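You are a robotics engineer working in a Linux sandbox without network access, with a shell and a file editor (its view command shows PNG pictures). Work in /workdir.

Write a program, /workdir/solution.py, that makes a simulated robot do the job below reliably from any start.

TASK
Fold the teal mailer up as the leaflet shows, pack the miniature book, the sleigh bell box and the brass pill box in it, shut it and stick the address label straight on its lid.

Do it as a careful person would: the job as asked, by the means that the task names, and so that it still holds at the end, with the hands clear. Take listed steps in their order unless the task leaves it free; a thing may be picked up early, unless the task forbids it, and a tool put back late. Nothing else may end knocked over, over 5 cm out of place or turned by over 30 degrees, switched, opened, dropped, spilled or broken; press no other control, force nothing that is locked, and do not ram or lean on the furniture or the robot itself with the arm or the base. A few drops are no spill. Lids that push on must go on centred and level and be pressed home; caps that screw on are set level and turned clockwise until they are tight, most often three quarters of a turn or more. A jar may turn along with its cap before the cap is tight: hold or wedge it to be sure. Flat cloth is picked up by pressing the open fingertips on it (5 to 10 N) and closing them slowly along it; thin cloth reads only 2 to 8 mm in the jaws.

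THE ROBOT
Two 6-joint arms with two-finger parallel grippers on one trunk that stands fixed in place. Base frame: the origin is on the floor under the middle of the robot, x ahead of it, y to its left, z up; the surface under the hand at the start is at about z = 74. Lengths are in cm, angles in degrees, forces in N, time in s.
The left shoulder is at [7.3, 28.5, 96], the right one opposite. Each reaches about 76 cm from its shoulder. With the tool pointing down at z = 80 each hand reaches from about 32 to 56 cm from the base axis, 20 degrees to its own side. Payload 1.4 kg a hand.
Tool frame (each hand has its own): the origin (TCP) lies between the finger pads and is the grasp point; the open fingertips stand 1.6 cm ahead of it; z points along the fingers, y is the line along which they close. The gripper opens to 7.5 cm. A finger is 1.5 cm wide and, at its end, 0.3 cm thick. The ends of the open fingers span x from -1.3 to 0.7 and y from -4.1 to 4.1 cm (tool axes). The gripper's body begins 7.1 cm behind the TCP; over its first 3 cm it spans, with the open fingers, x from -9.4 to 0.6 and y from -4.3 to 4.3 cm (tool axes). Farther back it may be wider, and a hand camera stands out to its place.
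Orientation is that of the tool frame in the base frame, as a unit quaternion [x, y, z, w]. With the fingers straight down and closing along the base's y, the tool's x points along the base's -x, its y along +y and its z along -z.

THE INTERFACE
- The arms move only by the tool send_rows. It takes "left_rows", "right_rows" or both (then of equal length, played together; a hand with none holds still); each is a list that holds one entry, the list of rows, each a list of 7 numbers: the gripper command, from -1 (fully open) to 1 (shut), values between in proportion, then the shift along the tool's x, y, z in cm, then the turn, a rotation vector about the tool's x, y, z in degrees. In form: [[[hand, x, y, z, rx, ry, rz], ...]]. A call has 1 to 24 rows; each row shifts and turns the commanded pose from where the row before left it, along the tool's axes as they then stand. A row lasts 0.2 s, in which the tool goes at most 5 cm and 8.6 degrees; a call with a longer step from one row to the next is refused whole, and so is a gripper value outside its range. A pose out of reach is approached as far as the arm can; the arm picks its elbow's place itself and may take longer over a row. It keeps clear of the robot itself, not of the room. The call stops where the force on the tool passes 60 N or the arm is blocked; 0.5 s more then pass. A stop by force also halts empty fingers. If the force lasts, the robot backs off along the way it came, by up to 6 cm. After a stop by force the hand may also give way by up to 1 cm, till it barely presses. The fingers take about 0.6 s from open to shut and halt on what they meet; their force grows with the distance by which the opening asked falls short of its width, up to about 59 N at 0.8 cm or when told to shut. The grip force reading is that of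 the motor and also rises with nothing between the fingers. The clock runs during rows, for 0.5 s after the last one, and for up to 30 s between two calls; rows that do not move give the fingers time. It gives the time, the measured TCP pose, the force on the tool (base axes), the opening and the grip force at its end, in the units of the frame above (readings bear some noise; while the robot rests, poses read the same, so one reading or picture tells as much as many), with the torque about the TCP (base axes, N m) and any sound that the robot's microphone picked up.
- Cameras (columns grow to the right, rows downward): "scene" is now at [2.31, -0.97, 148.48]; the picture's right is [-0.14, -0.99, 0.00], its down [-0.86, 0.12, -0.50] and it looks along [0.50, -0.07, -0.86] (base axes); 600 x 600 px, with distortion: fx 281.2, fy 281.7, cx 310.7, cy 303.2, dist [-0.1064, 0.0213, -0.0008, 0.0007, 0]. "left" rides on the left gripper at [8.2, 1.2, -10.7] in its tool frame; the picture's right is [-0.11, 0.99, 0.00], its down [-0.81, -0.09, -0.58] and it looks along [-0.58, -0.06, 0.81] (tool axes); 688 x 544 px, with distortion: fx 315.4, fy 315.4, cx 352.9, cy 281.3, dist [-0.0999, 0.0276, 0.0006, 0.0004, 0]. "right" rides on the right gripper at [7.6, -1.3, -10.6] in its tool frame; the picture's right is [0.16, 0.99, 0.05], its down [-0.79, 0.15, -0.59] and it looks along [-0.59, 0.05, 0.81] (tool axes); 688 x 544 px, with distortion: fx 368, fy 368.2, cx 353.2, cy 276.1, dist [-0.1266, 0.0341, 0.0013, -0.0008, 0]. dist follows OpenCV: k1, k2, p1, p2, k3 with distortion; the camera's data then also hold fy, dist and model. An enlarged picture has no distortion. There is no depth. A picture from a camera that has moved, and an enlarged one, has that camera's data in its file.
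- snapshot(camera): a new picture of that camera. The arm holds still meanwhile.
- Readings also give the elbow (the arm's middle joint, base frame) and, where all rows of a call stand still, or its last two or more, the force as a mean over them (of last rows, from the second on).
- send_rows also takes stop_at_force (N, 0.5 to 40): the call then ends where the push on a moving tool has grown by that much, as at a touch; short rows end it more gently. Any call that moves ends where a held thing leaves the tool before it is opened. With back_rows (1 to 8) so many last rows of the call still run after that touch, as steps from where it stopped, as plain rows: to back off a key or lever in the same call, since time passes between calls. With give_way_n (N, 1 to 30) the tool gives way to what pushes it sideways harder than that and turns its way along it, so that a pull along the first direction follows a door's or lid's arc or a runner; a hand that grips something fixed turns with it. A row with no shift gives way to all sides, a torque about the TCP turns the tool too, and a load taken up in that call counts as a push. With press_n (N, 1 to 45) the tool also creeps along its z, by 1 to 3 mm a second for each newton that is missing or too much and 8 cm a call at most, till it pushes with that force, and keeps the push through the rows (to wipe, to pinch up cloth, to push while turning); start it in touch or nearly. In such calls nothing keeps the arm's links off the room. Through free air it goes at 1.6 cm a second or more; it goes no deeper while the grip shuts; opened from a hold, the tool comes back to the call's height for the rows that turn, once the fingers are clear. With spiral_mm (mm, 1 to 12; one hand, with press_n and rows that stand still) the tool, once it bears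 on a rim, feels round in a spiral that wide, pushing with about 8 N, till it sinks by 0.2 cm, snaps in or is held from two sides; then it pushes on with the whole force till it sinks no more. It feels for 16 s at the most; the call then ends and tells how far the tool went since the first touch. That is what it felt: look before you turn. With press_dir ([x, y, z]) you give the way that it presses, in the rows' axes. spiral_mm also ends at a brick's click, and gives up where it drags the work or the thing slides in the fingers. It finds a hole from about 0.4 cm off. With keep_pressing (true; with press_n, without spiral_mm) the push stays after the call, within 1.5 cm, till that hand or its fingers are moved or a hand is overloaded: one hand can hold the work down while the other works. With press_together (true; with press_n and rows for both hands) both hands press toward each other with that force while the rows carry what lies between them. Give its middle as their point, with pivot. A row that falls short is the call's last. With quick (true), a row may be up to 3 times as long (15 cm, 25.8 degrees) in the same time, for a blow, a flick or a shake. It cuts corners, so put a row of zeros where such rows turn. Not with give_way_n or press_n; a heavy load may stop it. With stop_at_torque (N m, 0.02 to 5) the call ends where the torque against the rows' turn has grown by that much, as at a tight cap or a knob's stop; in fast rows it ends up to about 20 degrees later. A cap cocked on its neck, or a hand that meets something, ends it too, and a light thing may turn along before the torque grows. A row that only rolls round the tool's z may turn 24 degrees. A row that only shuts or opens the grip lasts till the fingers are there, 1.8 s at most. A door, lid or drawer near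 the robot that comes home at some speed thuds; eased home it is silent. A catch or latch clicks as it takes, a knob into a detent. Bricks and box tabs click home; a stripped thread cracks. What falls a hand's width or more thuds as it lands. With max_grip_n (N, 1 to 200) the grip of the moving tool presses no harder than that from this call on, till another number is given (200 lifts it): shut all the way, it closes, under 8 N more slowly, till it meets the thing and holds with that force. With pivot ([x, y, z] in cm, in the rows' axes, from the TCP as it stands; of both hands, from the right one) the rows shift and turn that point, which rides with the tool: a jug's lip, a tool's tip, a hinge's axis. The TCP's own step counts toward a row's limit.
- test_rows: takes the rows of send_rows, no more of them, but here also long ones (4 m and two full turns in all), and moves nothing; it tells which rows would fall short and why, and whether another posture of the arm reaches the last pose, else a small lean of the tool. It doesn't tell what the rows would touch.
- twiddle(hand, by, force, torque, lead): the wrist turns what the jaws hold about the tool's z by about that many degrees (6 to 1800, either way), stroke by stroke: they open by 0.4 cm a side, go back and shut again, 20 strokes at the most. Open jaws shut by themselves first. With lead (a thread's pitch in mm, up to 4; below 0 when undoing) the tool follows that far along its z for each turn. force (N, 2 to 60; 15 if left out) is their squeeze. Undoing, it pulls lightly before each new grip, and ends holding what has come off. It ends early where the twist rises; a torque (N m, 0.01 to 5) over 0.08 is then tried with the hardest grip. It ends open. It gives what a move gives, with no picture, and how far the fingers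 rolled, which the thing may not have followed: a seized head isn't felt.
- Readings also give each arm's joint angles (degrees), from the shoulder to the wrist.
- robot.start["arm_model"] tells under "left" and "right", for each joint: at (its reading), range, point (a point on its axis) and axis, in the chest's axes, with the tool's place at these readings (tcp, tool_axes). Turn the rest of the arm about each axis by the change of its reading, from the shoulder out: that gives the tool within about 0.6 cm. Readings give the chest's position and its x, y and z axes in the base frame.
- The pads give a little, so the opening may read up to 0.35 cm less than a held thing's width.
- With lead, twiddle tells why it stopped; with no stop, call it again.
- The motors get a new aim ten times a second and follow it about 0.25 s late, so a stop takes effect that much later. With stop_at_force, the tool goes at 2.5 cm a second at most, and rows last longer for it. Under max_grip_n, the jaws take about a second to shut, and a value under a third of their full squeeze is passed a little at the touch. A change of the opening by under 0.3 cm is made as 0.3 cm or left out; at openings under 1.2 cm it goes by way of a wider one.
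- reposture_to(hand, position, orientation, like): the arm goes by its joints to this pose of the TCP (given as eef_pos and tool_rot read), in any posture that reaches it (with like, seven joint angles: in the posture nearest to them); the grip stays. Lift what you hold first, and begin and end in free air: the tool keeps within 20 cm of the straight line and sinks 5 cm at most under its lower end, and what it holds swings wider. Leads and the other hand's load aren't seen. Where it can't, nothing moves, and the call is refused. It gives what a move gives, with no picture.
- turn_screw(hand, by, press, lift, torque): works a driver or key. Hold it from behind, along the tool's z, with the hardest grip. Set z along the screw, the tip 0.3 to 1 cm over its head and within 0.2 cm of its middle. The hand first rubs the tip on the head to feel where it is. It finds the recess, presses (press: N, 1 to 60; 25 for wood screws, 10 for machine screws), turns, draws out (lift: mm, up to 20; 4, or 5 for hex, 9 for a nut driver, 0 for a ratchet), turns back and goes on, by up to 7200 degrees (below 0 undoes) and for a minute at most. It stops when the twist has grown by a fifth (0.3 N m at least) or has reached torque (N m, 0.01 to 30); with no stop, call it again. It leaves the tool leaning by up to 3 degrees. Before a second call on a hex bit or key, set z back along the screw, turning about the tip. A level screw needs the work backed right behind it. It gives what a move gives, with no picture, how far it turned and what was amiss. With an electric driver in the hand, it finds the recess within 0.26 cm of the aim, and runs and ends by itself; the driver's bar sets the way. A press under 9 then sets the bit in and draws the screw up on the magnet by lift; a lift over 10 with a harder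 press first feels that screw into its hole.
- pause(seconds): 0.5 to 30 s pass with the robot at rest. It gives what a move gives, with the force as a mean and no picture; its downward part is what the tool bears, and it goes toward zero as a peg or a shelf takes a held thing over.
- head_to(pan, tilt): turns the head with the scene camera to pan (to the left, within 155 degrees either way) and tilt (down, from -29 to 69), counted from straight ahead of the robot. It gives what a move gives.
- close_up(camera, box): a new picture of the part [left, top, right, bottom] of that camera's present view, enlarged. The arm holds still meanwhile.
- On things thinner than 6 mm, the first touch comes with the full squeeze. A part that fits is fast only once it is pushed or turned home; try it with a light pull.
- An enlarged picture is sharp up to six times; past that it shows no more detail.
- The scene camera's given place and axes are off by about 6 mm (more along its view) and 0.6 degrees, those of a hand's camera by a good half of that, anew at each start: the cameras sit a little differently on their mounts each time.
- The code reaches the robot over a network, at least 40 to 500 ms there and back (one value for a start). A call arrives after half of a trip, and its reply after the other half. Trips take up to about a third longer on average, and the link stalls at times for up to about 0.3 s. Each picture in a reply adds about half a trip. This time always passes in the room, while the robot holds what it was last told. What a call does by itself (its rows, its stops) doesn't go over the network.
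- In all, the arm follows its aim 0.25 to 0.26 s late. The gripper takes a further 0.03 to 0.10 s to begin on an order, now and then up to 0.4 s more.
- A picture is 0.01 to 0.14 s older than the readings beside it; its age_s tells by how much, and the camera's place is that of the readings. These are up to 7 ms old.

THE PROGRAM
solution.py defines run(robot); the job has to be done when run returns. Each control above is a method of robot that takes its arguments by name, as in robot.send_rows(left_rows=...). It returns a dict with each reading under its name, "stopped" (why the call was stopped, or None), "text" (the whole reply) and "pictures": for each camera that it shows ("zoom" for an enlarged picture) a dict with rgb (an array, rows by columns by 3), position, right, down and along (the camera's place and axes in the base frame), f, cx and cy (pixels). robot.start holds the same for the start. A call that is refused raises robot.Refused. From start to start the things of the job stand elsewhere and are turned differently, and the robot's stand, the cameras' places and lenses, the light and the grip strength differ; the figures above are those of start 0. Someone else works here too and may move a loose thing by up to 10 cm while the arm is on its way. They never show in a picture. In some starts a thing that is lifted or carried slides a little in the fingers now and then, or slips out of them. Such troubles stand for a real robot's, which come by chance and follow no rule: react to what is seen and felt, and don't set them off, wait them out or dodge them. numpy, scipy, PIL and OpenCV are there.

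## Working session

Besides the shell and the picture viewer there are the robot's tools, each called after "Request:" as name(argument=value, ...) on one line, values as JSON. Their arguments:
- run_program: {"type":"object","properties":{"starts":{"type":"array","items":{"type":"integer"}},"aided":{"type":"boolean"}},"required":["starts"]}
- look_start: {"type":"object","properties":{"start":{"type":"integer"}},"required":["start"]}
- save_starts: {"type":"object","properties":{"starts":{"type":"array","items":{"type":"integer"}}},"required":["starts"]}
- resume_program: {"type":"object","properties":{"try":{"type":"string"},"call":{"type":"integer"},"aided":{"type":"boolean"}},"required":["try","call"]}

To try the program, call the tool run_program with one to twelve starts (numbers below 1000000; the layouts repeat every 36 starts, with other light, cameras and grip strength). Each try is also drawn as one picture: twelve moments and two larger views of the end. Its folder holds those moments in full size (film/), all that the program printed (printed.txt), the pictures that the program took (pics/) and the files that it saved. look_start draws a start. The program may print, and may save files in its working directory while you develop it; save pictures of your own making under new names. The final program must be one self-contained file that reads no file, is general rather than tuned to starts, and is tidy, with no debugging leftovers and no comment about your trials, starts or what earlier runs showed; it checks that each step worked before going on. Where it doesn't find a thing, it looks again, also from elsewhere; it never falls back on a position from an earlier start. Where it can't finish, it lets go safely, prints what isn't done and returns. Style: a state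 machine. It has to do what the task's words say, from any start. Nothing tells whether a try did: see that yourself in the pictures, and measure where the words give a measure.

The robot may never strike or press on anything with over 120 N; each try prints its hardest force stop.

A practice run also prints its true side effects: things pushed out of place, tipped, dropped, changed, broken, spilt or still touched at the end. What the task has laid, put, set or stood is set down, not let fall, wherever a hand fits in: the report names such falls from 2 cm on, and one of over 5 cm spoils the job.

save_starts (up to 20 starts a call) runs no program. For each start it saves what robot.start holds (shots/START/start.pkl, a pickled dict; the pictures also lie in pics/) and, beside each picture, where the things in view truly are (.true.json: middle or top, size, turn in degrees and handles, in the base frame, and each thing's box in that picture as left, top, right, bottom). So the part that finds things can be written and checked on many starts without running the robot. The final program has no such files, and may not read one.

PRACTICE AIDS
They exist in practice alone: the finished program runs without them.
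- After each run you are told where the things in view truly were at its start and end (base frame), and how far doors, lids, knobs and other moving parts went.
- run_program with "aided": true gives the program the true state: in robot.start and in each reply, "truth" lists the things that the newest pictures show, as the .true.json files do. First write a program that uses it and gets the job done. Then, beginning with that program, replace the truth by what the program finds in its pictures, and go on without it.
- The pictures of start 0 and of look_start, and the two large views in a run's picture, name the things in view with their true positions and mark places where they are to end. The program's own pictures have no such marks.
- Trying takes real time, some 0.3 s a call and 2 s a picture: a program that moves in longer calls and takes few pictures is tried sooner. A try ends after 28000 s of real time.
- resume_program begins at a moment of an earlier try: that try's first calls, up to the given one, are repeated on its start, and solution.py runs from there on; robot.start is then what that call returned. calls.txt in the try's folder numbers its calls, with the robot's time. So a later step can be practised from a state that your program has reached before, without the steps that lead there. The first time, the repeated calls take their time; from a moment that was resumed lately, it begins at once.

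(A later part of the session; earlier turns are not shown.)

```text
truly, at the start (base frame, cm): teal mailer middle [30.4, 18.1, 73.6], turned -47.0 degrees; miniature book middle [55.0, -24.1, 74.9], turned 142.0 degrees; teal mailer inside top [30.7, 18.3, 73.8], turned -47.0 degrees; sleigh bell box middle [43.3, -17.8, 75.1], turned 67.0 degrees; brass pill box middle [47.9, -23.1, 74.9], turned 0.0 degrees; address label middle [28.2, 50.5, 81.0], turned -83.0 degrees; teal mailer front wall middle [23.8, 11.9, 73.6], turned to 0.0 degrees (shut 90.0, open 0.0); teal mailer back wall middle [37.0, 24.3, 73.6], turned to -0.0 degrees (shut 90.0, open 0.0); teal mailer left outer wall middle [21.5, 27.5, 73.6], turned to -0.0 degrees (shut 90.0, open 0.0); teal mailer left front ear middle [15.6, 20.7, 73.6], turned to -0.0 degrees (shut 90.0, open 0.0); teal mailer right outer wall middle [39.3, 8.6, 73.6], turned to -0.0 degrees (shut 90.0, open 0.0); teal mailer left wall top middle [19.1, 30.0, 73.6], turned to 0.0 degrees (shut 90.0, open 0.0); teal mailer right front ear middle [32.2, 3.1, 73.6], turned to -0.0 degrees (shut 90.0, open 0.0); teal mailer left back ear middle [28.5, 33.0, 73.6], turned to 0.0 degrees (shut 90.0, open 0.0); teal mailer right back ear middle [45.2, 15.4, 73.6], turned to 0.0 degrees (shut 90.0, open 0.0); teal mailer right wall top middle [41.7, 6.1, 73.6], turned to 0.0 degrees (shut 90.0, open 0.0)
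truly, at the end (base frame, cm): teal mailer middle [42.1, 6.1, 73.6], turned -89.0 degrees; address label middle [42.1, 6.5, 79.9], turned -89.0 degrees; label feeder middle [31.9, 50.9, 77.2], turned -84.0 degrees; mailing carton back flap middle [48.2, 56.3, 83.2], turned to 4.0 degrees (shut -90.0, open 60.0); mailing carton right flap middle [50.2, 66.8, 82.8], turned to 5.0 degrees (shut -90.0, open 60.0); mailing carton left flap middle [57.8, 51.5, 82.8], turned to 7.0 degrees (shut -90.0, open 60.0); mailing carton middle [53.9, 59.2, 76.6], turned 116.0 degrees; mailing carton front flap middle [59.8, 62.1, 83.2], turned to 6.0 degrees (shut -90.0, open 60.0); teal mailer left wall top middle [41.9, 15.6, 79.9], turned to 89.9 degrees (shut 90.0, open 0.0); teal mailer left front ear middle [38.6, 15.5, 76.7], turned to 89.9 degrees (shut 90.0, open 0.0); teal mailer left outer wall middle [41.9, 15.9, 76.8], turned to 89.6 degrees (shut 90.0, open 0.0); teal mailer left inner wall middle [41.9, 15.2, 76.8], turned to 89.4 degrees (shut 90.0, open 0.0); teal mailer left lid wing middle [42.0, 14.6, 77.3], turned to 94.1 degrees (shut 90.0, open 0.0); order tray middle [48.4, -20.2, 74.1], turned 54.0 degrees
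truly, parts that move: teal mailer front wall turns from 90 (shut) to 0 (open) degrees: 0 at the start, 0 to 136 on the way, 89.4 at the end; teal mailer back wall turns from 90 (shut) to 0 (open) degrees: -0 at the start, -0 to 91.2 on the way, 90.8 at the end; teal mailer left outer wall turns from 90 (shut) to 0 (open) degrees: -0 at the start, -5.1 to 90.5 on the way, 89.6 at the end; teal mailer left front ear turns from 90 (shut) to 0 (open) degrees: -0 at the start, -3 to 165.8 on the way, 89.9 at the end; teal mailer right outer wall turns from 90 (shut) to 0 (open) degrees: -0 at the start, -1.1 to 90.6 on the way, 89.6 at the end; teal mailer left wall top turns from 90 (shut) to 0 (open) degrees: 0 at the start, -0.1 to 98.6 on the way, 89.9 at the end; teal mailer right front ear turns from 90 (shut) to 0 (open) degrees: -0 at the start, -3 to 162.7 on the way, 89.7 at the end; teal mailer left back ear turns from 90 (shut) to 0 (open) degrees: 0 at the start, -3.5 to 162 on the way, 89.5 at the end

start 111: the program ran to its end; ended at 1363 s after 628 calls; force stops 0; side effects: none; picture: runs/120_start111/film.png
truly, at the start (base frame, cm): teal mailer middle [39.1, -5.6, 73.8], turned -85.0 degrees; miniature book middle [34.7, -36.2, 75.0], turned 175.0 degrees; teal mailer inside top [39.5, -5.6, 74.0], turned -85.0 degrees; sleigh bell box middle [48.7, -37.6, 75.2], turned -117.0 degrees; brass pill box middle [40.9, -35.0, 75.0], turned -81.0 degrees; address label middle [41.8, 37.1, 81.2], turned -105.0 degrees; label feeder middle [45.4, 36.2, 77.4], turned -105.0 degrees; mailing carton right flap middle [55.7, 31.5, 83.0], turned to 5.0 degrees (shut -90.0, open 60.0); teal mailer left inner wall middle [37.3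, 14.2, 73.8], turned to 0.0 degrees (shut 90.0, open 0.0); teal mailer left wall top middle [37.7, 10.8, 73.8], turned to 0.0 degrees (shut 90.0, open 0.0); order tray middle [41.8, -36.0, 74.2], turned -91.0 degrees; mailing carton front flap middle [65.2, 36.5, 83.4], turned to 6.0 degrees (shut -90.0, open 60.0); mailing carton back flap middle [63.0, 23.8, 83.4], turned to 4.0 degrees (shut -90.0, open 60.0); teal mailer left outer wall middle [38.0, 7.3, 73.8], turned to -0.0 degrees (shut 90.0, open 0.0); teal mailer left front ear middle [29.2, 5.7, 73.8], turned to -0.0 degrees (shut 90.0, open 0.0); mailing carton middle [64.1, 30.1, 76.8], turned 170.0 degrees
truly, at the end (base frame, cm): teal mailer middle [43.4, 6.0, 73.8], turned -100.0 degrees; address label middle [43.6, 6.4, 80.1], turned -101.0 degrees; label feeder middle [45.4, 36.2, 77.4], turned -105.0 degrees; order tray middle [42.0, -36.0, 74.2], turned -91.0 degrees; mailing carton right flap middle [55.7, 31.5, 83.0], turned to 5.0 degrees (shut -90.0, open 60.0); teal mailer left wall top middle [45.1, 15.4, 80.1], turned to 90.7 degrees (shut 90.0, open 0.0); teal mailer left front ear middle [41.8, 15.9, 76.9], turned to 90.0 degrees (shut 90.0, open 0.0); mailing carton front flap middle [65.2, 36.5, 83.4], turned to 6.0 degrees (shut -90.0, open 60.0); teal mailer left outer wall middle [45.1, 15.7, 77.0], turned to 89.6 degrees (shut 90.0, open 0.0); teal mailer left inner wall middle [45.0, 15.0, 77.0], turned to 88.6 degrees (shut 90.0, open 0.0); teal mailer left lid wing middle [45.0, 14.4, 77.6], turned to 92.9 degrees (shut 90.0, open 0.0)
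truly, parts that move: mailing carton right flap turns from -90 (shut) to 60 (open) degrees: 5 at the start, 5 to 5 on the way, 5 at the end; teal mailer left inner wall turns from 90 (shut) to 0 (open) degrees: 0 at the start, 0 to 106.3 on the way, 88.6 at the end; teal mailer left wall top turns from 90 (shut) to 0 (open) degrees: 0 at the start, -0.1 to 98.9 on the way, 90.7 at the end; mailing carton front flap turns from -90 (shut) to 60 (open) degrees: 6 at the start, 6 to 6 on the way, 6 at the end; mailing carton back flap turns from -90 (shut) to 60 (open) degrees: 4 at the start, 4 to 4 on the way, 4 at the end; teal mailer left outer wall turns from 90 (shut) to 0 (open) degrees: -0 at the start, -0.7 to 90.5 on the way, 89.6 at the end; teal mailer left front ear turns from 90 (shut) to 0 (open) degrees: -0 at the start, -6.3 to 165.6 on the way, 90 at the end; teal mailer right inner wall turns from 90 (shut) to 0 (open) degrees: 0 at the start, 0 to 110.5 on the way, 86.3 at the end

start 114: the program ran to its end; ended at 1306 s after 626 calls; force stops 0; side effects: none; picture: runs/120_start114/film.png
truly, at the start (base frame, cm): teal mailer middle [43.9, 19.7, 73.3], turned 171.0 degrees; miniature book middle [31.1, -23.9, 74.6], turned 177.0 degrees; teal mailer inside top [43.8, 19.3, 73.4], turned 171.0 degrees; sleigh bell box middle [46.6, -26.4, 74.8], turned 81.0 degrees; brass pill box middle [38.7, -23.4, 74.7], turned -108.0 degrees; address label middle [37.2, 44.4, 80.6], turned -67.0 degrees; teal mailer tuck flap middle [39.6, -6.4, 73.3], turned to -0.0 degrees (shut 90.0, open 0.0); teal mailer right lid wing middle [30.1, 3.7, 73.3], turned to 0.0 degrees (shut 90.0, open 0.0); teal mailer lid middle [41.0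, 2.0, 73.3], turned to -0.0 degrees (shut 90.0, open 0.0); order tray middle [38.2, -26.2, 73.8], turned -101.0 degrees; teal mailer right back ear middle [30.5, 12.8, 73.3], turned to 0.0 degrees (shut 90.0, open 0.0); teal mailer right outer wall middle [31.1, 21.8, 73.3], turned to -0.0 degrees (shut 90.0, open 0.0); teal mailer right wall top middle [27.6, 22.4, 73.3], turned to -0.0 degrees (shut 90.0, open 0.0); teal mailer right inner wall middle [24.3, 22.9, 73.3], turned to 0.0 degrees (shut 90.0, open 0.0); teal mailer left lid wing middle [51.8, 0.1, 73.3], turned to 0.0 degrees (shut 90.0, open 0.0); teal mailer back wall middle [42.4, 10.7, 73.3], turned to -0.0 degrees (shut 90.0, open 0.0)
truly, at the end (base frame, cm): teal mailer middle [42.3, 2.3, 73.3], turned -86.0 degrees; address label middle [42.7, 2.4, 79.6], turned -86.0 degrees; label feeder middle [40.6, 45.9, 76.9], turned -67.0 degrees; order tray middle [38.3, -26.3, 73.8], turned -101.0 degrees; mailing carton right flap middle [61.1, 49.6, 82.5], turned to 5.0 degrees (shut -90.0, open 60.0); mailing carton back flap middle [62.8, 39.2, 82.9], turned to 2.1 degrees (shut -90.0, open 60.0); teal mailer left wall top middle [41.7, 11.8, 79.6], turned to 91.3 degrees (shut 90.0, open 0.0)
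truly, parts that move: teal mailer tuck flap turns from 90 (shut) to 0 (open) degrees: -0 at the start, -0 to 116.2 on the way, 88.1 at the end; teal mailer right lid wing turns from 90 (shut) to 0 (open) degrees: 0 at the start, -22.2 to 164.6 on the way, 94.2 at the end; teal mailer lid turns from 90 (shut) to 0 (open) degrees: -0 at the start, -5.4 to 91.5 on the way, 91.5 at the end; teal mailer right back ear turns from 90 (shut) to 0 (open) degrees: 0 at the start, -4.7 to 159.3 on the way, 89.5 at the end; teal mailer right outer wall turns from 90 (shut) to 0 (open) degrees: -0 at the start, -1.2 to 91.1 on the way, 89.6 at the end; teal mailer right wall top turns from 90 (shut) to 0 (open) degrees: -0 at the start, -0 to 91.2 on the way, 90.1 at the end; teal mailer right inner wall turns from 90 (shut) to 0 (open) degrees: 0 at the start, 0 to 106.1 on the way, 89.3 at the end; teal mailer left lid wing turns from 90 (shut) to 0 (open) degrees: 0 at the start, 0 to 161.9 on the way, 92.8 at the end

start 123: the program ran to its end; ended at 1205 s after 589 calls; force stops 0; side effects: none; picture: runs/120_start123/film.png
truly, at the start (base frame, cm): teal mailer middle [42.3, 0.6, 74.4], turned -102.0 degrees; miniature book middle [30.2, -32.8, 75.7], turned 15.0 degrees; teal mailer inside top [42.7, 0.5, 74.5], turned -102.0 degrees; sleigh bell box middle [31.5, -45.4, 75.8], turned -6.0 degrees; brass pill box middle [34.4, -39.5, 75.7], turned -63.0 degrees; address label middle [44.6, 35.9, 81.7], turned -89.0 degrees; order tray middle [31.9, -39.6, 74.9], turned -169.0 degrees; label feeder middle [48.3, 35.9, 78.0], turned -89.0 degrees; teal mailer right inner wall middle [38.1, -18.8, 74.4], turned to 0.0 degrees (shut 90.0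, open 0.0); teal mailer right wall top middle [38.8, -15.5, 74.4], turned to 0.0 degrees (shut 90.0, open 0.0); teal mailer right outer wall middle [39.6, -12.1, 74.4], turned to -0.0 degrees (shut 90.0, open 0.0); teal mailer left inner wall middle [46.5, 20.1, 74.4], turned to 0.0 degrees (shut 90.0, open 0.0); teal mailer left front ear middle [36.2, 14.4, 74.4], turned to -0.0 degrees (shut 90.0, open 0.0); teal mailer right back ear middle [48.5, -13.1, 74.4], turned to 0.0 degrees (shut 90.0, open 0.0); teal mailer right front ear middle [31.0, -9.3, 74.4], turned to -0.0 degrees (shut 90.0, open 0.0); teal mailer left wall top middle [45.8, 16.7, 74.4], turned to 0.0 degrees (shut 90.0, open 0.0)
truly, at the end (base frame, cm): teal mailer middle [41.6, 5.4, 74.4], turned -90.0 degrees; address label middle [42.1, 5.6, 80.7], turned -90.0 degrees; order tray middle [31.8, -39.6, 74.9], turned -169.0 degrees; label feeder middle [48.3, 35.9, 78.0], turned -89.0 degrees; teal mailer left wall top middle [41.6, 14.9, 80.7], turned to 87.6 degrees (shut 90.0, open 0.0); mailing carton left flap middle [62.2, 33.3, 83.6], turned to 7.0 degrees (shut -90.0, open 60.0); teal mailer left front ear middle [38.3, 14.8, 77.4], turned to 89.9 degrees (shut 90.0, open 0.0); teal mailer left outer wall middle [41.6, 15.2, 77.6], turned to 89.6 degrees (shut 90.0, open 0.0); teal mailer left inner wall middle [41.6, 14.5, 77.6], turned to 91.8 degrees (shut 90.0, open 0.0); teal mailer left lid wing middle [41.7, 14.1, 78.1], turned to 89.2 degrees (shut 90.0, open 0.0)
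truly, parts that move: teal mailer right inner wall turns from 90 (shut) to 0 (open) degrees: 0 at the start, 0 to 110.6 on the way, 86.7 at the end; teal mailer right wall top turns from 90 (shut) to 0 (open) degrees: 0 at the start, 0 to 96.4 on the way, 92.7 at the end; teal mailer right outer wall turns from 90 (shut) to 0 (open) degrees: -0 at the start, -0.3 to 90.6 on the way, 89.6 at the end; teal mailer left inner wall turns from 90 (shut) to 0 (open) degrees: 0 at the start, 0 to 109.9 on the way, 91.8 at the end; teal mailer left front ear turns from 90 (shut) to 0 (open) degrees: -0 at the start, -2.5 to 164.9 on the way, 89.9 at the end; teal mailer right back ear turns from 90 (shut) to 0 (open) degrees: 0 at the start, -3.9 to 158.9 on the way, 89.5 at the end; teal mailer right front ear turns from 90 (shut) to 0 (open) degrees: -0 at the start, -2.5 to 164.7 on the way, 89.9 at the end; teal mailer left wall top turns from 90 (shut) to 0 (open) degrees: 0 at the start, -0.1 to 90.2 on the way, 87.6 at the end

start 137: the program ran to its end; ended at 1081 s after 557 calls; force stops 1, the hardest at 80 N; side effects: order tray was pushed out of place; picture: runs/120_start137/film.png
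truly, at the start (base frame, cm): teal mailer middle [38.4, -2.0, 74.1], turned -72.0 degrees; miniature book middle [54.2, -46.3, 75.4], turned 114.0 degrees; teal mailer inside top [38.8, -1.8, 74.2], turned -72.0 degrees; sleigh bell box middle [51.2, -33.0, 75.5], turned 13.0 degrees; brass pill box middle [51.8, -40.6, 75.4], turned 155.0 degrees; address label middle [38.7, 34.6, 81.4], turned -67.0 degrees; teal mailer left front ear middle [26.2, 6.8, 74.1], turned to -0.0 degrees (shut 90.0, open 0.0); teal mailer left outer wall middle [34.4, 10.4, 74.1], turned to -0.0 degrees (shut 90.0, open 0.0); teal mailer left wall top middle [33.3, 13.7, 74.1], turned to 0.0 degrees (shut 90.0, open 0.0); teal mailer front wall middle [29.9, -4.8, 74.1], turned to 0.0 degrees (shut 90.0, open 0.0); teal mailer left inner wall middle [32.2, 17.0, 74.1], turned to 0.0 degrees (shut 90.0, open 0.0); teal mailer left back ear middle [43.1, 12.3, 74.1], turned to 0.0 degrees (shut 90.0, open 0.0); teal mailer back wall middle [47.1, 0.9, 74.1], turned to -0.0 degrees (shut 90.0, open 0.0); teal mailer right front ear middle [33.8, -16.3, 74.1], turned to -0.0 degrees (shut 90.0, open 0.0); teal mailer right outer wall middle [42.5, -14.3, 74.1], turned to -0.0 degrees (shut 90.0, open 0.0); teal mailer left lid wing middle [52.1, 14.2, 74.1], turned to 0.0 degrees (shut 90.0, open 0.0)
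truly, at the end (base frame, cm): teal mailer middle [44.6, 5.9, 74.1], turned -76.0 degrees; miniature book middle [55.6, -41.6, 75.4], turned 105.0 degrees; teal mailer inside top [44.9, 6.0, 74.2], turned -76.0 degrees; sleigh bell box middle [55.2, -27.2, 75.5], turned 8.0 degrees; brass pill box middle [54.1, -35.7, 75.4], turned 146.0 degrees; address label middle [38.7, 34.6, 81.4], turned -67.0 degrees; label feeder middle [42.2, 36.0, 77.7], turned -67.0 degrees; teal mailer left inner wall middle [39.8, 25.2, 74.1], turned to -0.3 degrees (shut 90.0, open 0.0); mailing carton back flap middle [59.8, 34.7, 83.7], turned to 4.0 degrees (shut -90.0, open 60.0); mailing carton right flap middle [62.5, 45.0, 83.3], turned to 5.0 degrees (shut -90.0, open 60.0); teal mailer left wall top middle [40.6, 21.9, 74.1], turned to -0.2 degrees (shut 90.0, open 0.0); teal mailer left lid wing middle [52.6, 19.2, 85.1], turned to 1.2 degrees (shut 90.0, open 0.0); order tray middle [55.4, -34.6, 74.6], turned 17.0 degrees; teal mailer left outer wall middle [41.5, 18.5, 74.1], turned to 0.2 degrees (shut 90.0, open 0.0); teal mailer left front ear middle [37.6, 13.6, 77.9], turned to 97.7 degrees (shut 90.0, open 0.0); teal mailer left back ear middle [46.9, 16.3, 77.9], turned to 89.1 degrees (shut 90.0, open 0.0)
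truly, parts that move: teal mailer left front ear turns from 90 (shut) to 0 (open) degrees: -0 at the start, -12.7 to 167.2 on the way, 97.7 at the end; teal mailer left outer wall turns from 90 (shut) to 0 (open) degrees: -0 at the start, -4.1 to 3.4 on the way, 0.2 at the end; teal mailer left wall top turns from 90 (shut) to 0 (open) degrees: 0 at the start, -0.5 to 2 on the way, -0.2 at the end; teal mailer front wall turns from 90 (shut) to 0 (open) degrees: 0 at the start, 0 to 136.1 on the way, 63.5 at the end; teal mailer left inner wall turns from 90 (shut) to 0 (open) degrees: 0 at the start, -0.4 to 2.8 on the way, -0.3 at the end; teal mailer left back ear turns from 90 (shut) to 0 (open) degrees: 0 at the start, -3.5 to 153.2 on the way, 89.1 at the end; teal mailer back wall turns from 90 (shut) to 0 (open) degrees: -0 at the start, -0 to 91.8 on the way, 65.4 at the end; teal mailer right front ear turns from 90 (shut) to 0 (open) degrees: -0 at the start, -12.7 to 169 on the way, 98.4 at the end
Trouble trying to roll the right side over: a move was cut short (stopped in row 4 (left hand): the force on the tool passed its limit at 80 N (the readings are from after the stop); the commanded pose is now the measured one)
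Trouble trying to fold the left ears in: the fingers miss the front wall
Trouble trying to fold the left ears in: the fingers miss the front wall
Trouble trying to make room for the right side: the fingers miss the front wall
Trouble trying to make room for the right side: the fingers miss the front wall
Trouble trying to make room for the right side: the fingers miss the front wall
Trouble trying to make room for the right side: the fingers miss the front wall
Trouble trying to make room for the right side: the fingers miss the front wall
Trouble trying to make room for the right side: the fingers miss the front wall
Not done: make room for the right side, bend the right side up, roll the right side over, set the left ears again, make room for the left side, bend the left side up, roll the left side over, make room for packing, pack the pill box, pack the sleigh bell box, pack the book, make room for the lid, fold the right wing, fold the left wing, fold the tuck flap, lower the lid, shut the lid, turn the box to the label, peel the label, lay the label on the lid, press the label down straight

start 143: the program ran to its end; ended at 1330 s after 595 calls; force stops 0; side effects: none; picture: runs/120_start143/film.png
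truly, at the start (base frame, cm): teal mailer middle [34.4, 3.1, 74.4], turned -84.0 degrees; miniature book middle [29.8, -30.0, 75.7], turned 179.0 degrees; teal mailer inside top [34.8, 3.1, 74.6], turned -84.0 degrees; sleigh bell box middle [41.8, -31.4, 75.9], turned 89.0 degrees; brass pill box middle [36.0, -29.1, 75.8], turned -105.0 degrees; address label middle [35.6, 40.7, 81.8], turned -105.0 degrees; order tray middle [36.0, -30.0, 74.9], turned -92.0 degrees; teal mailer right inner wall middle [36.5, -16.7, 74.4], turned to 0.0 degrees (shut 90.0, open 0.0); teal mailer right wall top middle [36.1, -13.3, 74.4], turned to 0.0 degrees (shut 90.0, open 0.0); teal mailer right front ear middle [26.8, -9.9, 74.4], turned to -0.0 degrees (shut 90.0, open 0.0); teal mailer right outer wall middle [35.7, -9.8, 74.4], turned to -0.0 degrees (shut 90.0, open 0.0); teal mailer front wall middle [25.4, 2.1, 74.4], turned to 0.0 degrees (shut 90.0, open 0.0); teal mailer left front ear middle [24.2, 14.2, 74.4], turned to -0.0 degrees (shut 90.0, open 0.0); teal mailer left outer wall middle [33.0, 16.0, 74.4], turned to -0.0 degrees (shut 90.0, open 0.0); teal mailer left wall top middle [32.6, 19.5, 74.4], turned to 0.0 degrees (shut 90.0, open 0.0); teal mailer right back ear middle [44.5, -8.0, 74.4], turned to 0.0 degrees (shut 90.0, open 0.0)
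truly, at the end (base frame, cm): teal mailer middle [43.4, 5.9, 74.4], turned -99.0 degrees; address label middle [43.5, 6.5, 80.7], turned -98.0 degrees; mailing carton back flap middle [48.7, 42.6, 84.1], turned to 4.0 degrees (shut -90.0, open 60.0); label feeder middle [39.2, 39.7, 78.0], turned -105.0 degrees; order tray middle [36.0, -30.0, 74.9], turned -92.0 degrees; mailing carton left flap middle [53.2, 32.9, 83.6], turned to 7.0 degrees (shut -90.0, open 60.0); mailing carton right flap middle [56.7, 49.6, 83.6], turned to 5.0 degrees (shut -90.0, open 60.0); mailing carton middle [54.9, 41.3, 77.4], turned 78.0 degrees; mailing carton front flap middle [61.3, 39.9, 84.0], turned to 6.0 degrees (shut -90.0, open 60.0); teal mailer left wall top middle [44.9, 15.3, 80.7], turned to 89.8 degrees (shut 90.0, open 0.0); teal mailer left front ear middle [41.7, 15.8, 77.5], turned to 89.9 degrees (shut 90.0, open 0.0); teal mailer left outer wall middle [45.0, 15.6, 77.6], turned to 89.6 degrees (shut 90.0, open 0.0); teal mailer left inner wall middle [44.9, 14.9, 77.6], turned to 89.6 degrees (shut 90.0, open 0.0); teal mailer left lid wing middle [44.9, 14.3, 78.2], turned to 93.3 degrees (shut 90.0, open 0.0)
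truly, parts that move: teal mailer right inner wall turns from 90 (shut) to 0 (open) degrees: 0 at the start, 0 to 106.8 on the way, 86.1 at the end; teal mailer right wall top turns from 90 (shut) to 0 (open) degrees: 0 at the start, 0 to 98.7 on the way, 93.2 at the end; teal mailer right front ear turns from 90 (shut) to 0 (open) degrees: -0 at the start, -2.5 to 161.5 on the way, 89.7 at the end; teal mailer right outer wall turns from 90 (shut) to 0 (open) degrees: -0 at the start, -0.8 to 90.6 on the way, 89.6 at the end; teal mailer front wall turns from 90 (shut) to 0 (open) degrees: 0 at the start, 0 to 135.7 on the way, 89.4 at the end; teal mailer left front ear turns from 90 (shut) to 0 (open) degrees: -0 at the start, -2.5 to 167.7 on the way, 89.9 at the end; teal mailer left outer wall turns from 90 (shut) to 0 (open) degrees: -0 at the start, -2.9 to 90.4 on the way, 89.6 at the end; teal mailer left wall top turns from 90 (shut) to 0 (open) degrees: 0 at the start, 0 to 98.1 on the way, 89.8 at the end

start 108: the program ran to its end; ended at 1238 s after 621 calls; force stops 0; side effects: none; picture: runs/120_start108/film.png
truly, at the start (base frame, cm): teal mailer middle [48.0, -1.3, 74.1], turned -130.0 degrees; miniature book middle [42.5, -51.7, 75.4], turned -44.0 degrees; teal mailer inside top [48.3, -1.6, 74.3], turned -130.0 degrees; sleigh bell box middle [34.6, -38.6, 75.5], turned -159.0 degrees; brass pill box middle [35.6, -47.4, 75.5], turned 147.0 degrees; address label middle [55.2, 33.2, 81.5], turned -88.0 degrees; teal mailer right front ear middle [33.4, -4.9, 74.1], turned to -0.0 degrees (shut 90.0, open 0.0); teal mailer front wall middle [41.1, 4.5, 74.1], turned to 0.0 degrees (shut 90.0, open 0.0);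 teal mailer right outer wall middle [39.7, -11.3, 74.1], turned to -0.0 degrees (shut 90.0, open 0.0); teal mailer right inner wall middle [35.3, -16.6, 74.1], turned to 0.0 degrees (shut 90.0, open 0.0); teal mailer right wall top middle [37.5, -13.9, 74.1], turned to 0.0 degrees (shut 90.0, open 0.0); teal mailer left front ear middle [49.0, 13.7, 74.1], turned to -0.0 degrees (shut 90.0, open 0.0); teal mailer right back ear middle [47.1, -16.3, 74.1], turned to 0.0 degrees (shut 90.0, open 0.0); order tray middle [37.8, -45.6, 74.6], turned 41.0 degrees; teal mailer left outer wall middle [56.4, 8.7, 74.1], turned to -0.0 degrees (shut 90.0, open 0.0); teal mailer back wall middle [55.0, -7.1, 74.1], turned to -0.0 degrees (shut 90.0, open 0.0)
truly, at the end (base frame, cm): teal mailer middle [41.8, 6.5, 74.1], turned -89.0 degrees; address label middle [42.2, 6.9, 80.4], turned -89.0 degrees; order tray middle [37.8, -45.5, 74.6], turned 41.0 degrees; teal mailer left wall top middle [41.7, 16.0, 80.4], turned to 88.5 degrees (shut 90.0, open 0.0); teal mailer left front ear middle [38.4, 15.9, 77.2], turned to 89.7 degrees (shut 90.0, open 0.0); label feeder middle [58.9, 33.3, 77.7], turned -88.0 degrees; teal mailer left outer wall middle [41.7, 16.3, 77.3], turned to 89.6 degrees (shut 90.0, open 0.0); teal mailer left inner wall middle [41.7, 15.6, 77.3], turned to 90.8 degrees (shut 90.0, open 0.0); teal mailer left lid wing middle [41.8, 15.1, 77.9], turned to 91.5 degrees (shut 90.0, open 0.0)
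truly, parts that move: teal mailer right front ear turns from 90 (shut) to 0 (open) degrees: -0 at the start, -1.6 to 162.8 on the way, 89.7 at the end; teal mailer front wall turns from 90 (shut) to 0 (open) degrees: 0 at the start, 0 to 135.1 on the way, 89.4 at the end; teal mailer right outer wall turns from 90 (shut) to 0 (open) degrees: -0 at the start, -0.5 to 90.6 on the way, 89.6 at the end; teal mailer right inner wall turns from 90 (shut) to 0 (open) degrees: 0 at the start, 0 to 107.9 on the way, 87.7 at the end; teal mailer right wall top turns from 90 (shut) to 0 (open) degrees: 0 at the start, 0 to 94.7 on the way, 91.7 at the end; teal mailer left front ear turns from 90 (shut) to 0 (open) degrees: -0 at the start, -1.6 to 162 on the way, 89.7 at the end; teal mailer right back ear turns from 90 (shut) to 0 (open) degrees: 0 at the start, -2.5 to 159 on the way, 89.5 at the end; teal mailer left outer wall turns from 90 (shut) to 0 (open) degrees: -0 at the start, -1.2 to 90.4 on the way, 89.6 at the end

start 121: the program ran to its end; ended at 1212 s after 590 calls; force stops 0; side effects: none; picture: runs/120_start121/film.png
truly, at the start (base frame, cm): teal mailer middle [36.5, 8.8, 73.3], turned -85.0 degrees; miniature book middle [36.8, -25.8, 74.6], turned 109.0 degrees; teal mailer inside top [36.9, 8.8, 73.5], turned -85.0 degrees; sleigh bell box middle [44.4, -36.8, 74.8], turned -153.0 degrees; brass pill box middle [42.9, -31.0, 74.6], turned 117.0 degrees; teal mailer front wall middle [27.5, 8.0, 73.3], turned to 0.0 degrees (shut 90.0, open 0.0); teal mailer right inner wall middle [38.3, -11.0, 73.3], turned to 0.0 degrees (shut 90.0, open 0.0); teal mailer right wall top middle [38.0, -7.6, 73.3], turned to 0.0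 degrees (shut 90.0, open 0.0); teal mailer left front ear middle [26.5, 20.1, 73.3], turned to -0.0 degrees (shut 90.0, open 0.0); teal mailer left outer wall middle [35.3, 21.7, 73.3], turned to -0.0 degrees (shut 90.0, open 0.0); teal mailer right outer wall middle [37.7, -4.1, 73.3], turned to -0.0 degrees (shut 90.0, open 0.0); teal mailer back wall middle [45.5, 9.6, 73.3], turned to -0.0 degrees (shut 90.0, open 0.0); teal mailer left wall top middle [35.0, 25.2, 73.3], turned to 0.0 degrees (shut 90.0, open 0.0); teal mailer right front ear middle [28.7, -4.1, 73.3], turned to -0.0 degrees (shut 90.0, open 0.0); order tray middle [41.4, -31.4, 73.8], turned -156.0 degrees; teal mailer left back ear middle [44.3, 21.7, 73.3], turned to 0.0 degrees (shut 90.0, open 0.0)
truly, at the end (base frame, cm): teal mailer middle [42.7, 6.9, 73.3], turned -99.0 degrees; address label middle [42.5, 7.4, 79.6], turned -99.0 degrees; label feeder middle [29.3, 47.7, 76.9], turned -94.0 degrees; mailing carton left flap middle [47.1, 44.7, 82.5], turned to 7.0 degrees (shut -90.0, open 60.0); mailing carton back flap middle [52.9, 53.6, 83.0], turned to 4.0 degrees (shut -90.0, open 60.0); order tray middle [41.4, -31.4, 73.8], turned -156.0 degrees; mailing carton front flap middle [57.4, 41.5, 83.0], turned to 6.0 degrees (shut -90.0, open 60.0); mailing carton middle [55.2, 47.6, 76.3], turned 20.0 degrees; mailing carton right flap middle [63.1, 50.6, 82.5], turned to 5.0 degrees (shut -90.0, open 60.0); teal mailer left wall top middle [44.2, 16.3, 79.7], turned to 89.7 degrees (shut 90.0, open 0.0); teal mailer left front ear middle [40.9, 16.8, 76.4], turned to 89.7 degrees (shut 90.0, open 0.0); teal mailer left outer wall middle [44.2, 16.6, 76.5], turned to 89.6 degrees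 (shut 90.0, open 0.0); teal mailer left inner wall middle [44.1, 15.9, 76.6], turned to 89.6 degrees (shut 90.0, open 0.0)
truly, parts that move: teal mailer front wall turns from 90 (shut) to 0 (open) degrees: 0 at the start, 0 to 135.5 on the way, 89.4 at the end; teal mailer right inner wall turns from 90 (shut) to 0 (open) degrees: 0 at the start, 0 to 101.6 on the way, 95 at the end; teal mailer right wall top turns from 90 (shut) to 0 (open) degrees: 0 at the start, 0 to 97 on the way, 84.3 at the end; teal mailer left front ear turns from 90 (shut) to 0 (open) degrees: -0 at the start, -2.3 to 165.7 on the way, 89.7 at the end; teal mailer left outer wall turns from 90 (shut) to 0 (open) degrees: -0 at the start, -0.8 to 90.5 on the way, 89.6 at the end; teal mailer right outer wall turns from 90 (shut) to 0 (open) degrees: -0 at the start, -1.3 to 90.5 on the way, 89.6 at the end; teal mailer back wall turns from 90 (shut) to 0 (open) degrees: -0 at the start, -0 to 91.2 on the way, 90.9 at the end; teal mailer left wall top turns from 90 (shut) to 0 (open) degrees: 0 at the start, -0.1 to 98.3 on the way, 89.7 at the end

start 128: the program ran to its end; ended at 1234 s after 572 calls; force stops 0; side effects: none; picture: runs/120_start128/film.png
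truly, at the start (base frame, cm): teal mailer middle [45.1, -0.3, 74.3], turned -69.0 degrees; miniature book middle [41.9, -32.5, 75.7], turned -178.0 degrees; teal mailer inside top [45.5, -0.2, 74.5], turned -69.0 degrees; sleigh bell box middle [57.2, -36.9, 75.9], turned 88.0 degrees; brass pill box middle [49.4, -32.5, 75.6], turned 61.0 degrees; address label middle [35.0, 37.6, 81.7], turned -113.0 degrees; label feeder middle [38.4, 36.1, 77.9], turned -113.0 degrees; teal mailer left inner wall middle [38.2, 18.3, 74.3], turned to 0.0 degrees (shut 90.0, open 0.0); mailing carton front flap middle [57.8, 27.6, 83.9], turned to 6.0 degrees (shut -90.0, open 60.0); mailing carton left flap middle [61.1, 37.9, 83.5], turned to 7.0 degrees (shut -90.0, open 60.0); teal mailer left wall top middle [39.4, 15.1, 74.3], turned to 0.0 degrees (shut 90.0, open 0.0); teal mailer left outer wall middle [40.6, 11.8, 74.3], turned to -0.0 degrees (shut 90.0, open 0.0); order tray middle [49.2, -34.7, 74.8], turned -92.0 degrees; teal mailer left front ear middle [32.5, 7.9, 74.3], turned to -0.0 degrees (shut 90.0, open 0.0); teal mailer left back ear middle [49.2, 14.1, 74.3], turned to 0.0 degrees (shut 90.0, open 0.0); mailing carton middle [63.9, 29.8, 77.3], turned -71.0 degrees
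truly, at the end (base frame, cm): teal mailer middle [43.2, 6.6, 74.3], turned -96.0 degrees; address label middle [43.2, 7.5, 80.6], turned -96.0 degrees; label feeder middle [38.4, 36.1, 77.9], turned -114.0 degrees; order tray middle [49.1, -34.7, 74.8], turned -92.0 degrees; mailing carton left flap middle [61.1, 37.9, 83.5], turned to 7.0 degrees (shut -90.0, open 60.0); mailing carton front flap middle [57.8, 27.6, 83.9], turned to 6.0 degrees (shut -90.0, open 60.0); teal mailer left wall top middle [44.1, 16.1, 80.6], turned to 84.2 degrees (shut 90.0, open 0.0); teal mailer left front ear middle [40.8, 16.4, 77.4], turned to 90.0 degrees (shut 90.0, open 0.0); teal mailer left outer wall middle [44.2, 16.4, 77.5], turned to 89.6 degrees (shut 90.0, open 0.0); teal mailer left inner wall middle [44.1, 15.7, 77.6], turned to 95.1 degrees (shut 90.0, open 0.0); teal mailer left lid wing middle [44.1, 15.2, 78.0], turned to 92.2 degrees (shut 90.0, open 0.0)
truly, parts that move: teal mailer left inner wall turns from 90 (shut) to 0 (open) degrees: 0 at the start, -0.1 to 123.6 on the way, 95.1 at the end; mailing carton front flap turns from -90 (shut) to 60 (open) degrees: 6 at the start, 6 to 6 on the way, 6 at the end; mailing carton left flap turns from -90 (shut) to 60 (open) degrees: 7 at the start, 7 to 7 on the way, 7 at the end; teal mailer left wall top turns from 90 (shut) to 0 (open) degrees: 0 at the start, -4.5 to 85.4 on the way, 84.2 at the end; teal mailer left outer wall turns from 90 (shut) to 0 (open) degrees: -0 at the start, -4.3 to 90.4 on the way, 89.6 at the end; teal mailer left front ear turns from 90 (shut) to 0 (open) degrees: -0 at the start, -1.7 to 168.1 on the way, 90 at the end; teal mailer left back ear turns from 90 (shut) to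 0 (open) degrees: 0 at the start, -3.2 to 154.8 on the way, 89.5 at the end; teal mailer right front ear turns from 90 (shut) to 0 (open) degrees: -0 at the start, -1.7 to 164.3 on the way, 89.8 at the end
```

```bash
cd /workdir && cp solution.py sol_120.py && rm -rf src_120 && cp -r src src_120 && ls runs/120_start137 runs/120_start137/pics | head -30; head -5 runs/120_start137/calls.txt; grep -c . runs/120_start137/calls.txt; for s in 138 115 133 119 111 114 123 137 143 108 121 128; do echo $s $(grep -i -c click runs/120_start$s/calls.txt); done; cat runs/120_start137/printed.txt | cut -c1-200 | head -20
```

```text
runs/120_start137:
calls.txt
film
film.png
pics
printed.txt
solution.py

runs/120_start137/pics:
000_left.json
000_left.png
000_right.json
000_right.png
000_scene.json
000_scene.png
006_scene.json
006_scene.png
007_zoom.json
007_zoom.png
008_scene.json
008_scene.png
012_left.json
012_left.png
015_left.json
015_left.png
019_left.json
019_left.png
022_left.json
022_left.png
026_left.json
1 3.5 s send_rows
2 4.2 s reposture_to
3 5.0 s reposture_to
4 6.2 s head_to
5 6.3 s snapshot
557
138 0
115 0
133 0
119 0
111 0
114 0
123 0
137 0
143 0
108 0
121 0
128 0
Trouble trying to roll the right side over: a move was cut short (stopped in row 4 (left hand): the force on the tool passed its limit at 80 N (the readings are from after the stop); the commanded pos
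Trouble trying to fold the left ears in: the fingers miss the front wall
Trouble trying to fold the left ears in: the fingers miss the front wall
Trouble trying to make room for the right side: the fingers miss the front wall
Trouble trying to make room for the right side: the fingers miss the front wall
Trouble trying to make room for the right side: the fingers miss the front wall
Trouble trying to make room for the right side: the fingers miss the front wall
Trouble trying to make room for the right side: the fingers miss the front wall
Trouble trying to make room for the right side: the fingers miss the front wall
Not done: make room for the right side, bend the right side up, roll the right side over, set the left ears again, make room for the left side, bend the left side up, roll the left side over, make roo
```

View /workdir/runs/120_start137/film.png

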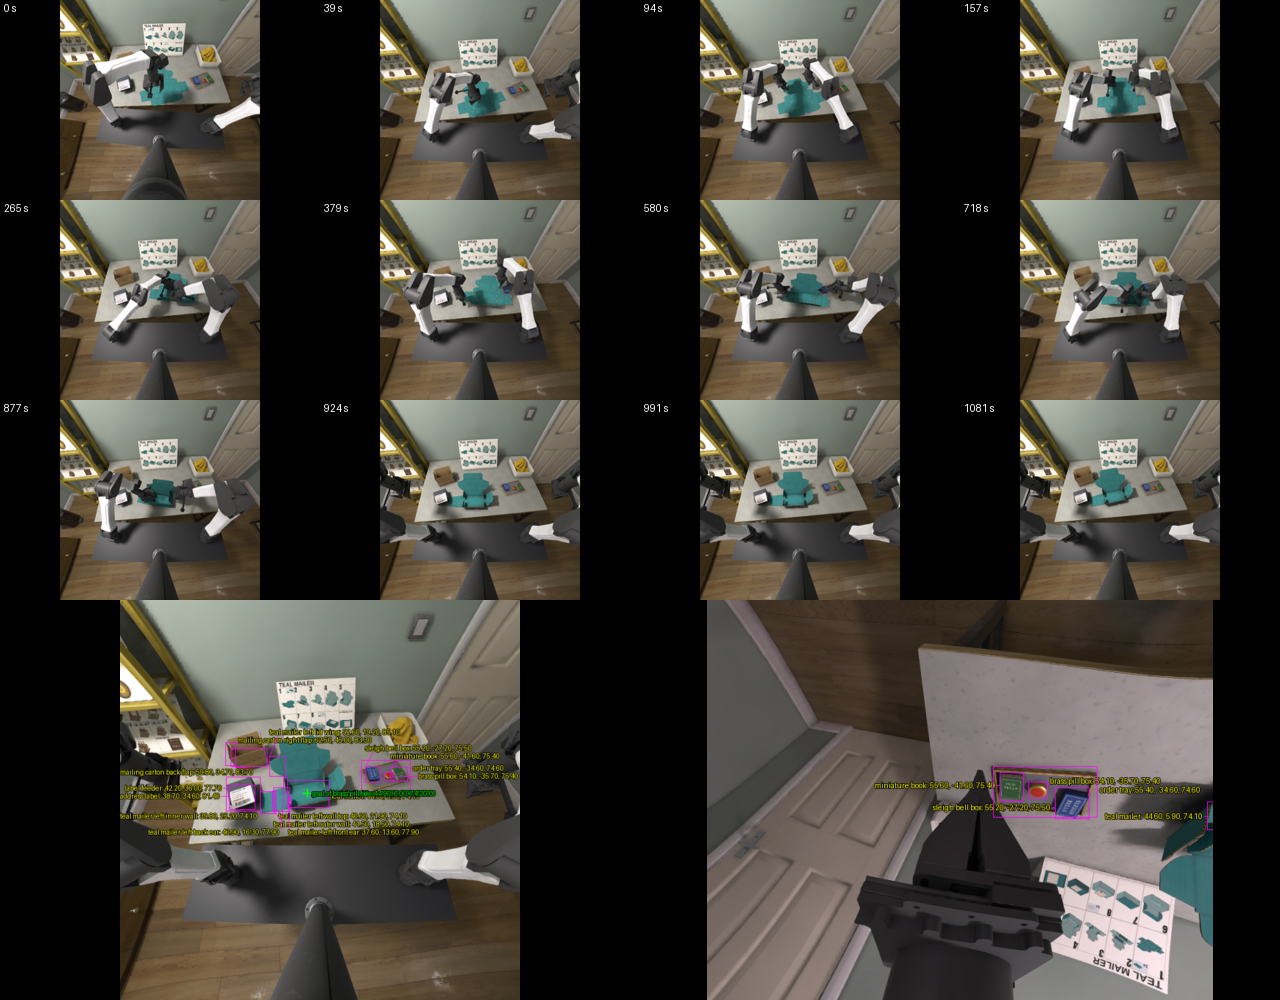

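```bash
cd /workdir && cat mont.py; ls runs/120_start137/pics/*.png | sed 's/.*\///' | tr '\n' ' '; echo; awk '$3!="s" || $4!="send_rows"' runs/120_start137/calls.txt | awk '$1>220' | tr '\n' ';'; ls runs/120_start137/film
```

```text
import cv2,numpy as np,sys
def mont(ims,cols,out='pics/m.png',h=None):
    ims=[cv2.imread(i) if isinstance(i,str) else i for i in ims]
    if h: ims=[cv2.resize(i,(int(i.shape[1]*h/i.shape[0]),h),interpolation=cv2.INTER_AREA) for i in ims]
    H=max(i.shape[0] for i in ims);W=max(i.shape[1] for i in ims)
    rows=(len(ims)+cols-1)//cols
    M=np.zeros((rows*H,cols*W,3),np.uint8)
    for k,i in enumerate(ims): M[k//cols*H:k//cols*H+i.shape[0],k%cols*W:k%cols*W+i.shape[1]]=i
    cv2.imwrite(out,M)
if __name__=='__main__':
    mont(sys.argv[3:],int(sys.argv[1]),h=int(sys.argv[2]))
000_left.png 000_right.png 000_scene.png 006_scene.png 007_zoom.png 008_scene.png 012_left.png 015_left.png 019_left.png 022_left.png 026_left.png 029_left.png 033_left.png 036_left.png 040_left.png 044_left.png 046_zoom.png 050_right.png 053_right.png 057_right.png 060_right.png 064_right.png 067_right.png 071_right.png 074_right.png 078_right.png 081_right.png 084_zoom.png 085_zoom.png 102_zoom.png 116_zoom.png 117_zoom.png 119_zoom.png 121_left.png 143_zoom.png 144_right.png 149_zoom.png 151_left.png 171_zoom.png 172_scene.png 173_zoom.png 175_zoom.png 177_left.png 194_zoom.png 195_zoom.png 214_zoom.png 215_scene.png 216_zoom.png 233_zoom.png 234_scene.png 235_zoom.png 251_zoom.png 252_scene.png 253_zoom.png 268_zoom.png 283_zoom.png 298_zoom.png 313_zoom.png 314_zoom.png 316_zoom.png 318_left.png 333_zoom.png 335_zoom.png 337_left.png 352_zoom.png 354_left.png 369_zoom.png 370_zoom.png 371_zoom.png 380_zoom.png 382_zoom.png 384_left.png 403_zoom.png 404_zoom.png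 405_zoom.png 414_zoom.png 416_zoom.png 418_left.png 432_zoom.png 433_zoom.png 434_zoom.png 436_zoom.png 438_right.png 457_zoom.png 458_zoom.png 468_zoom.png 469_zoom.png 484_zoom.png 485_zoom.png 486_zoom.png 490_zoom.png 491_left.png 492_right.png 494_zoom.png 495_left.png 496_right.png 501_zoom.png 502_scene.png 503_zoom.png 505_zoom.png 507_zoom.png 515_zoom.png 516_scene.png 517_zoom.png 518_zoom.png 519_scene.png 520_zoom.png 529_zoom.png 530_scene.png 531_zoom.png 532_zoom.png 533_scene.png 534_zoom.png 542_zoom.png 543_scene.png 544_zoom.png 545_zoom.png 546_scene.png 547_zoom.png 555_zoom.png 556_scene.png 557_zoom.png 565_zoom.png 566_scene.png 567_zoom.png 575_zoom.png 576_scene.png 577_zoom.png 585_zoom.png 586_scene.png 587_zoom.png 595_zoom.png 596_scene.png 597_zoom.png 
234 382.6 s close_up;248 405.3 s close_up;262 427.8 s close_up;276 450.2 s close_up;277 450.4 s close_up;279 455.6 s close_up;280 456.9 s pause;281 456.9 s snapshot;289 489.6 s pause;294 505.2 s close_up;296 509.5 s close_up;297 510.7 s pause;298 510.8 s snapshot;312 546.7 s close_up;313 547.9 s pause;314 548.0 s snapshot;321 573.7 s pause;327 591.2 s close_up;328 591.9 s close_up;329 592.3 s close_up;337 612.4 s close_up;339 617.1 s close_up;340 618.3 s pause;341 618.4 s snapshot;349 639.0 s pause;354 656.1 s pause;359 670.6 s close_up;360 671.2 s close_up;361 671.7 s close_up;369 691.5 s close_up;371 696.2 s close_up;372 697.4 s pause;373 697.5 s snapshot;381 718.2 s pause;386 732.8 s close_up;387 733.4 s close_up;388 733.8 s close_up;390 737.8 s close_up;391 739.0 s pause;392 739.1 s snapshot;400 760.1 s pause;405 777.6 s pause;410 791.7 s close_up;411 792.3 s close_up;420 811.5 s close_up;421 811.7 s close_up;435 849.0 s close_up;436 849.5 s close_up;437 849.9 s close_up;441 858.4 s close_up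;442 858.5 s snapshot;443 858.6 s snapshot;445 861.5 s close_up;446 861.6 s snapshot;447 861.7 s snapshot;452 877.0 s close_up;453 877.2 s snapshot;454 877.5 s close_up;456 879.0 s close_up;458 880.6 s close_up;462 890.6 s reposture_to;465 897.8 s reposture_to;466 897.9 s close_up;467 898.3 s snapshot;468 898.6 s close_up;469 899.0 s close_up;470 899.3 s snapshot;471 899.6 s close_up;480 922.8 s close_up;481 923.2 s snapshot;482 923.5 s close_up;483 924.0 s close_up;484 924.2 s snapshot;485 924.5 s close_up;493 946.1 s close_up;494 946.6 s snapshot;495 946.9 s close_up;496 947.3 s close_up;497 947.5 s snapshot;498 947.8 s close_up;506 969.3 s close_up;507 969.5 s snapshot;508 969.8 s close_up;516 991.0 s close_up;517 991.2 s snapshot;518 991.5 s close_up;526 1012.8 s close_up;527 1013.0 s snapshot;528 1013.3 s close_up;536 1034.8 s close_up;537 1035.0 s snapshot;538 1035.4 s close_up;546 1056.7 s close_up;547 1056.9 s snapshot;548 1057.2 s close_up;00_0s.png
01_39s.png
02_94s.png
03_157s.png
04_265s.png
05_379s.png
06_580s.png
07_718s.png
08_877s.png
09_924s.png
10_991s.png
11_1081s.png
```

```bash
cd /workdir && P=runs/120_start137/pics; python3 mont.py 6 250 $(for n in 007 102 116 143 149 171 173 194 214 216 233 251 268 283 298 313 333 369 403 457 484 490 494 501 505 507 515 529 542 595; do echo $P/${n}_zoom.png; done)
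```

```text
(no output)
```

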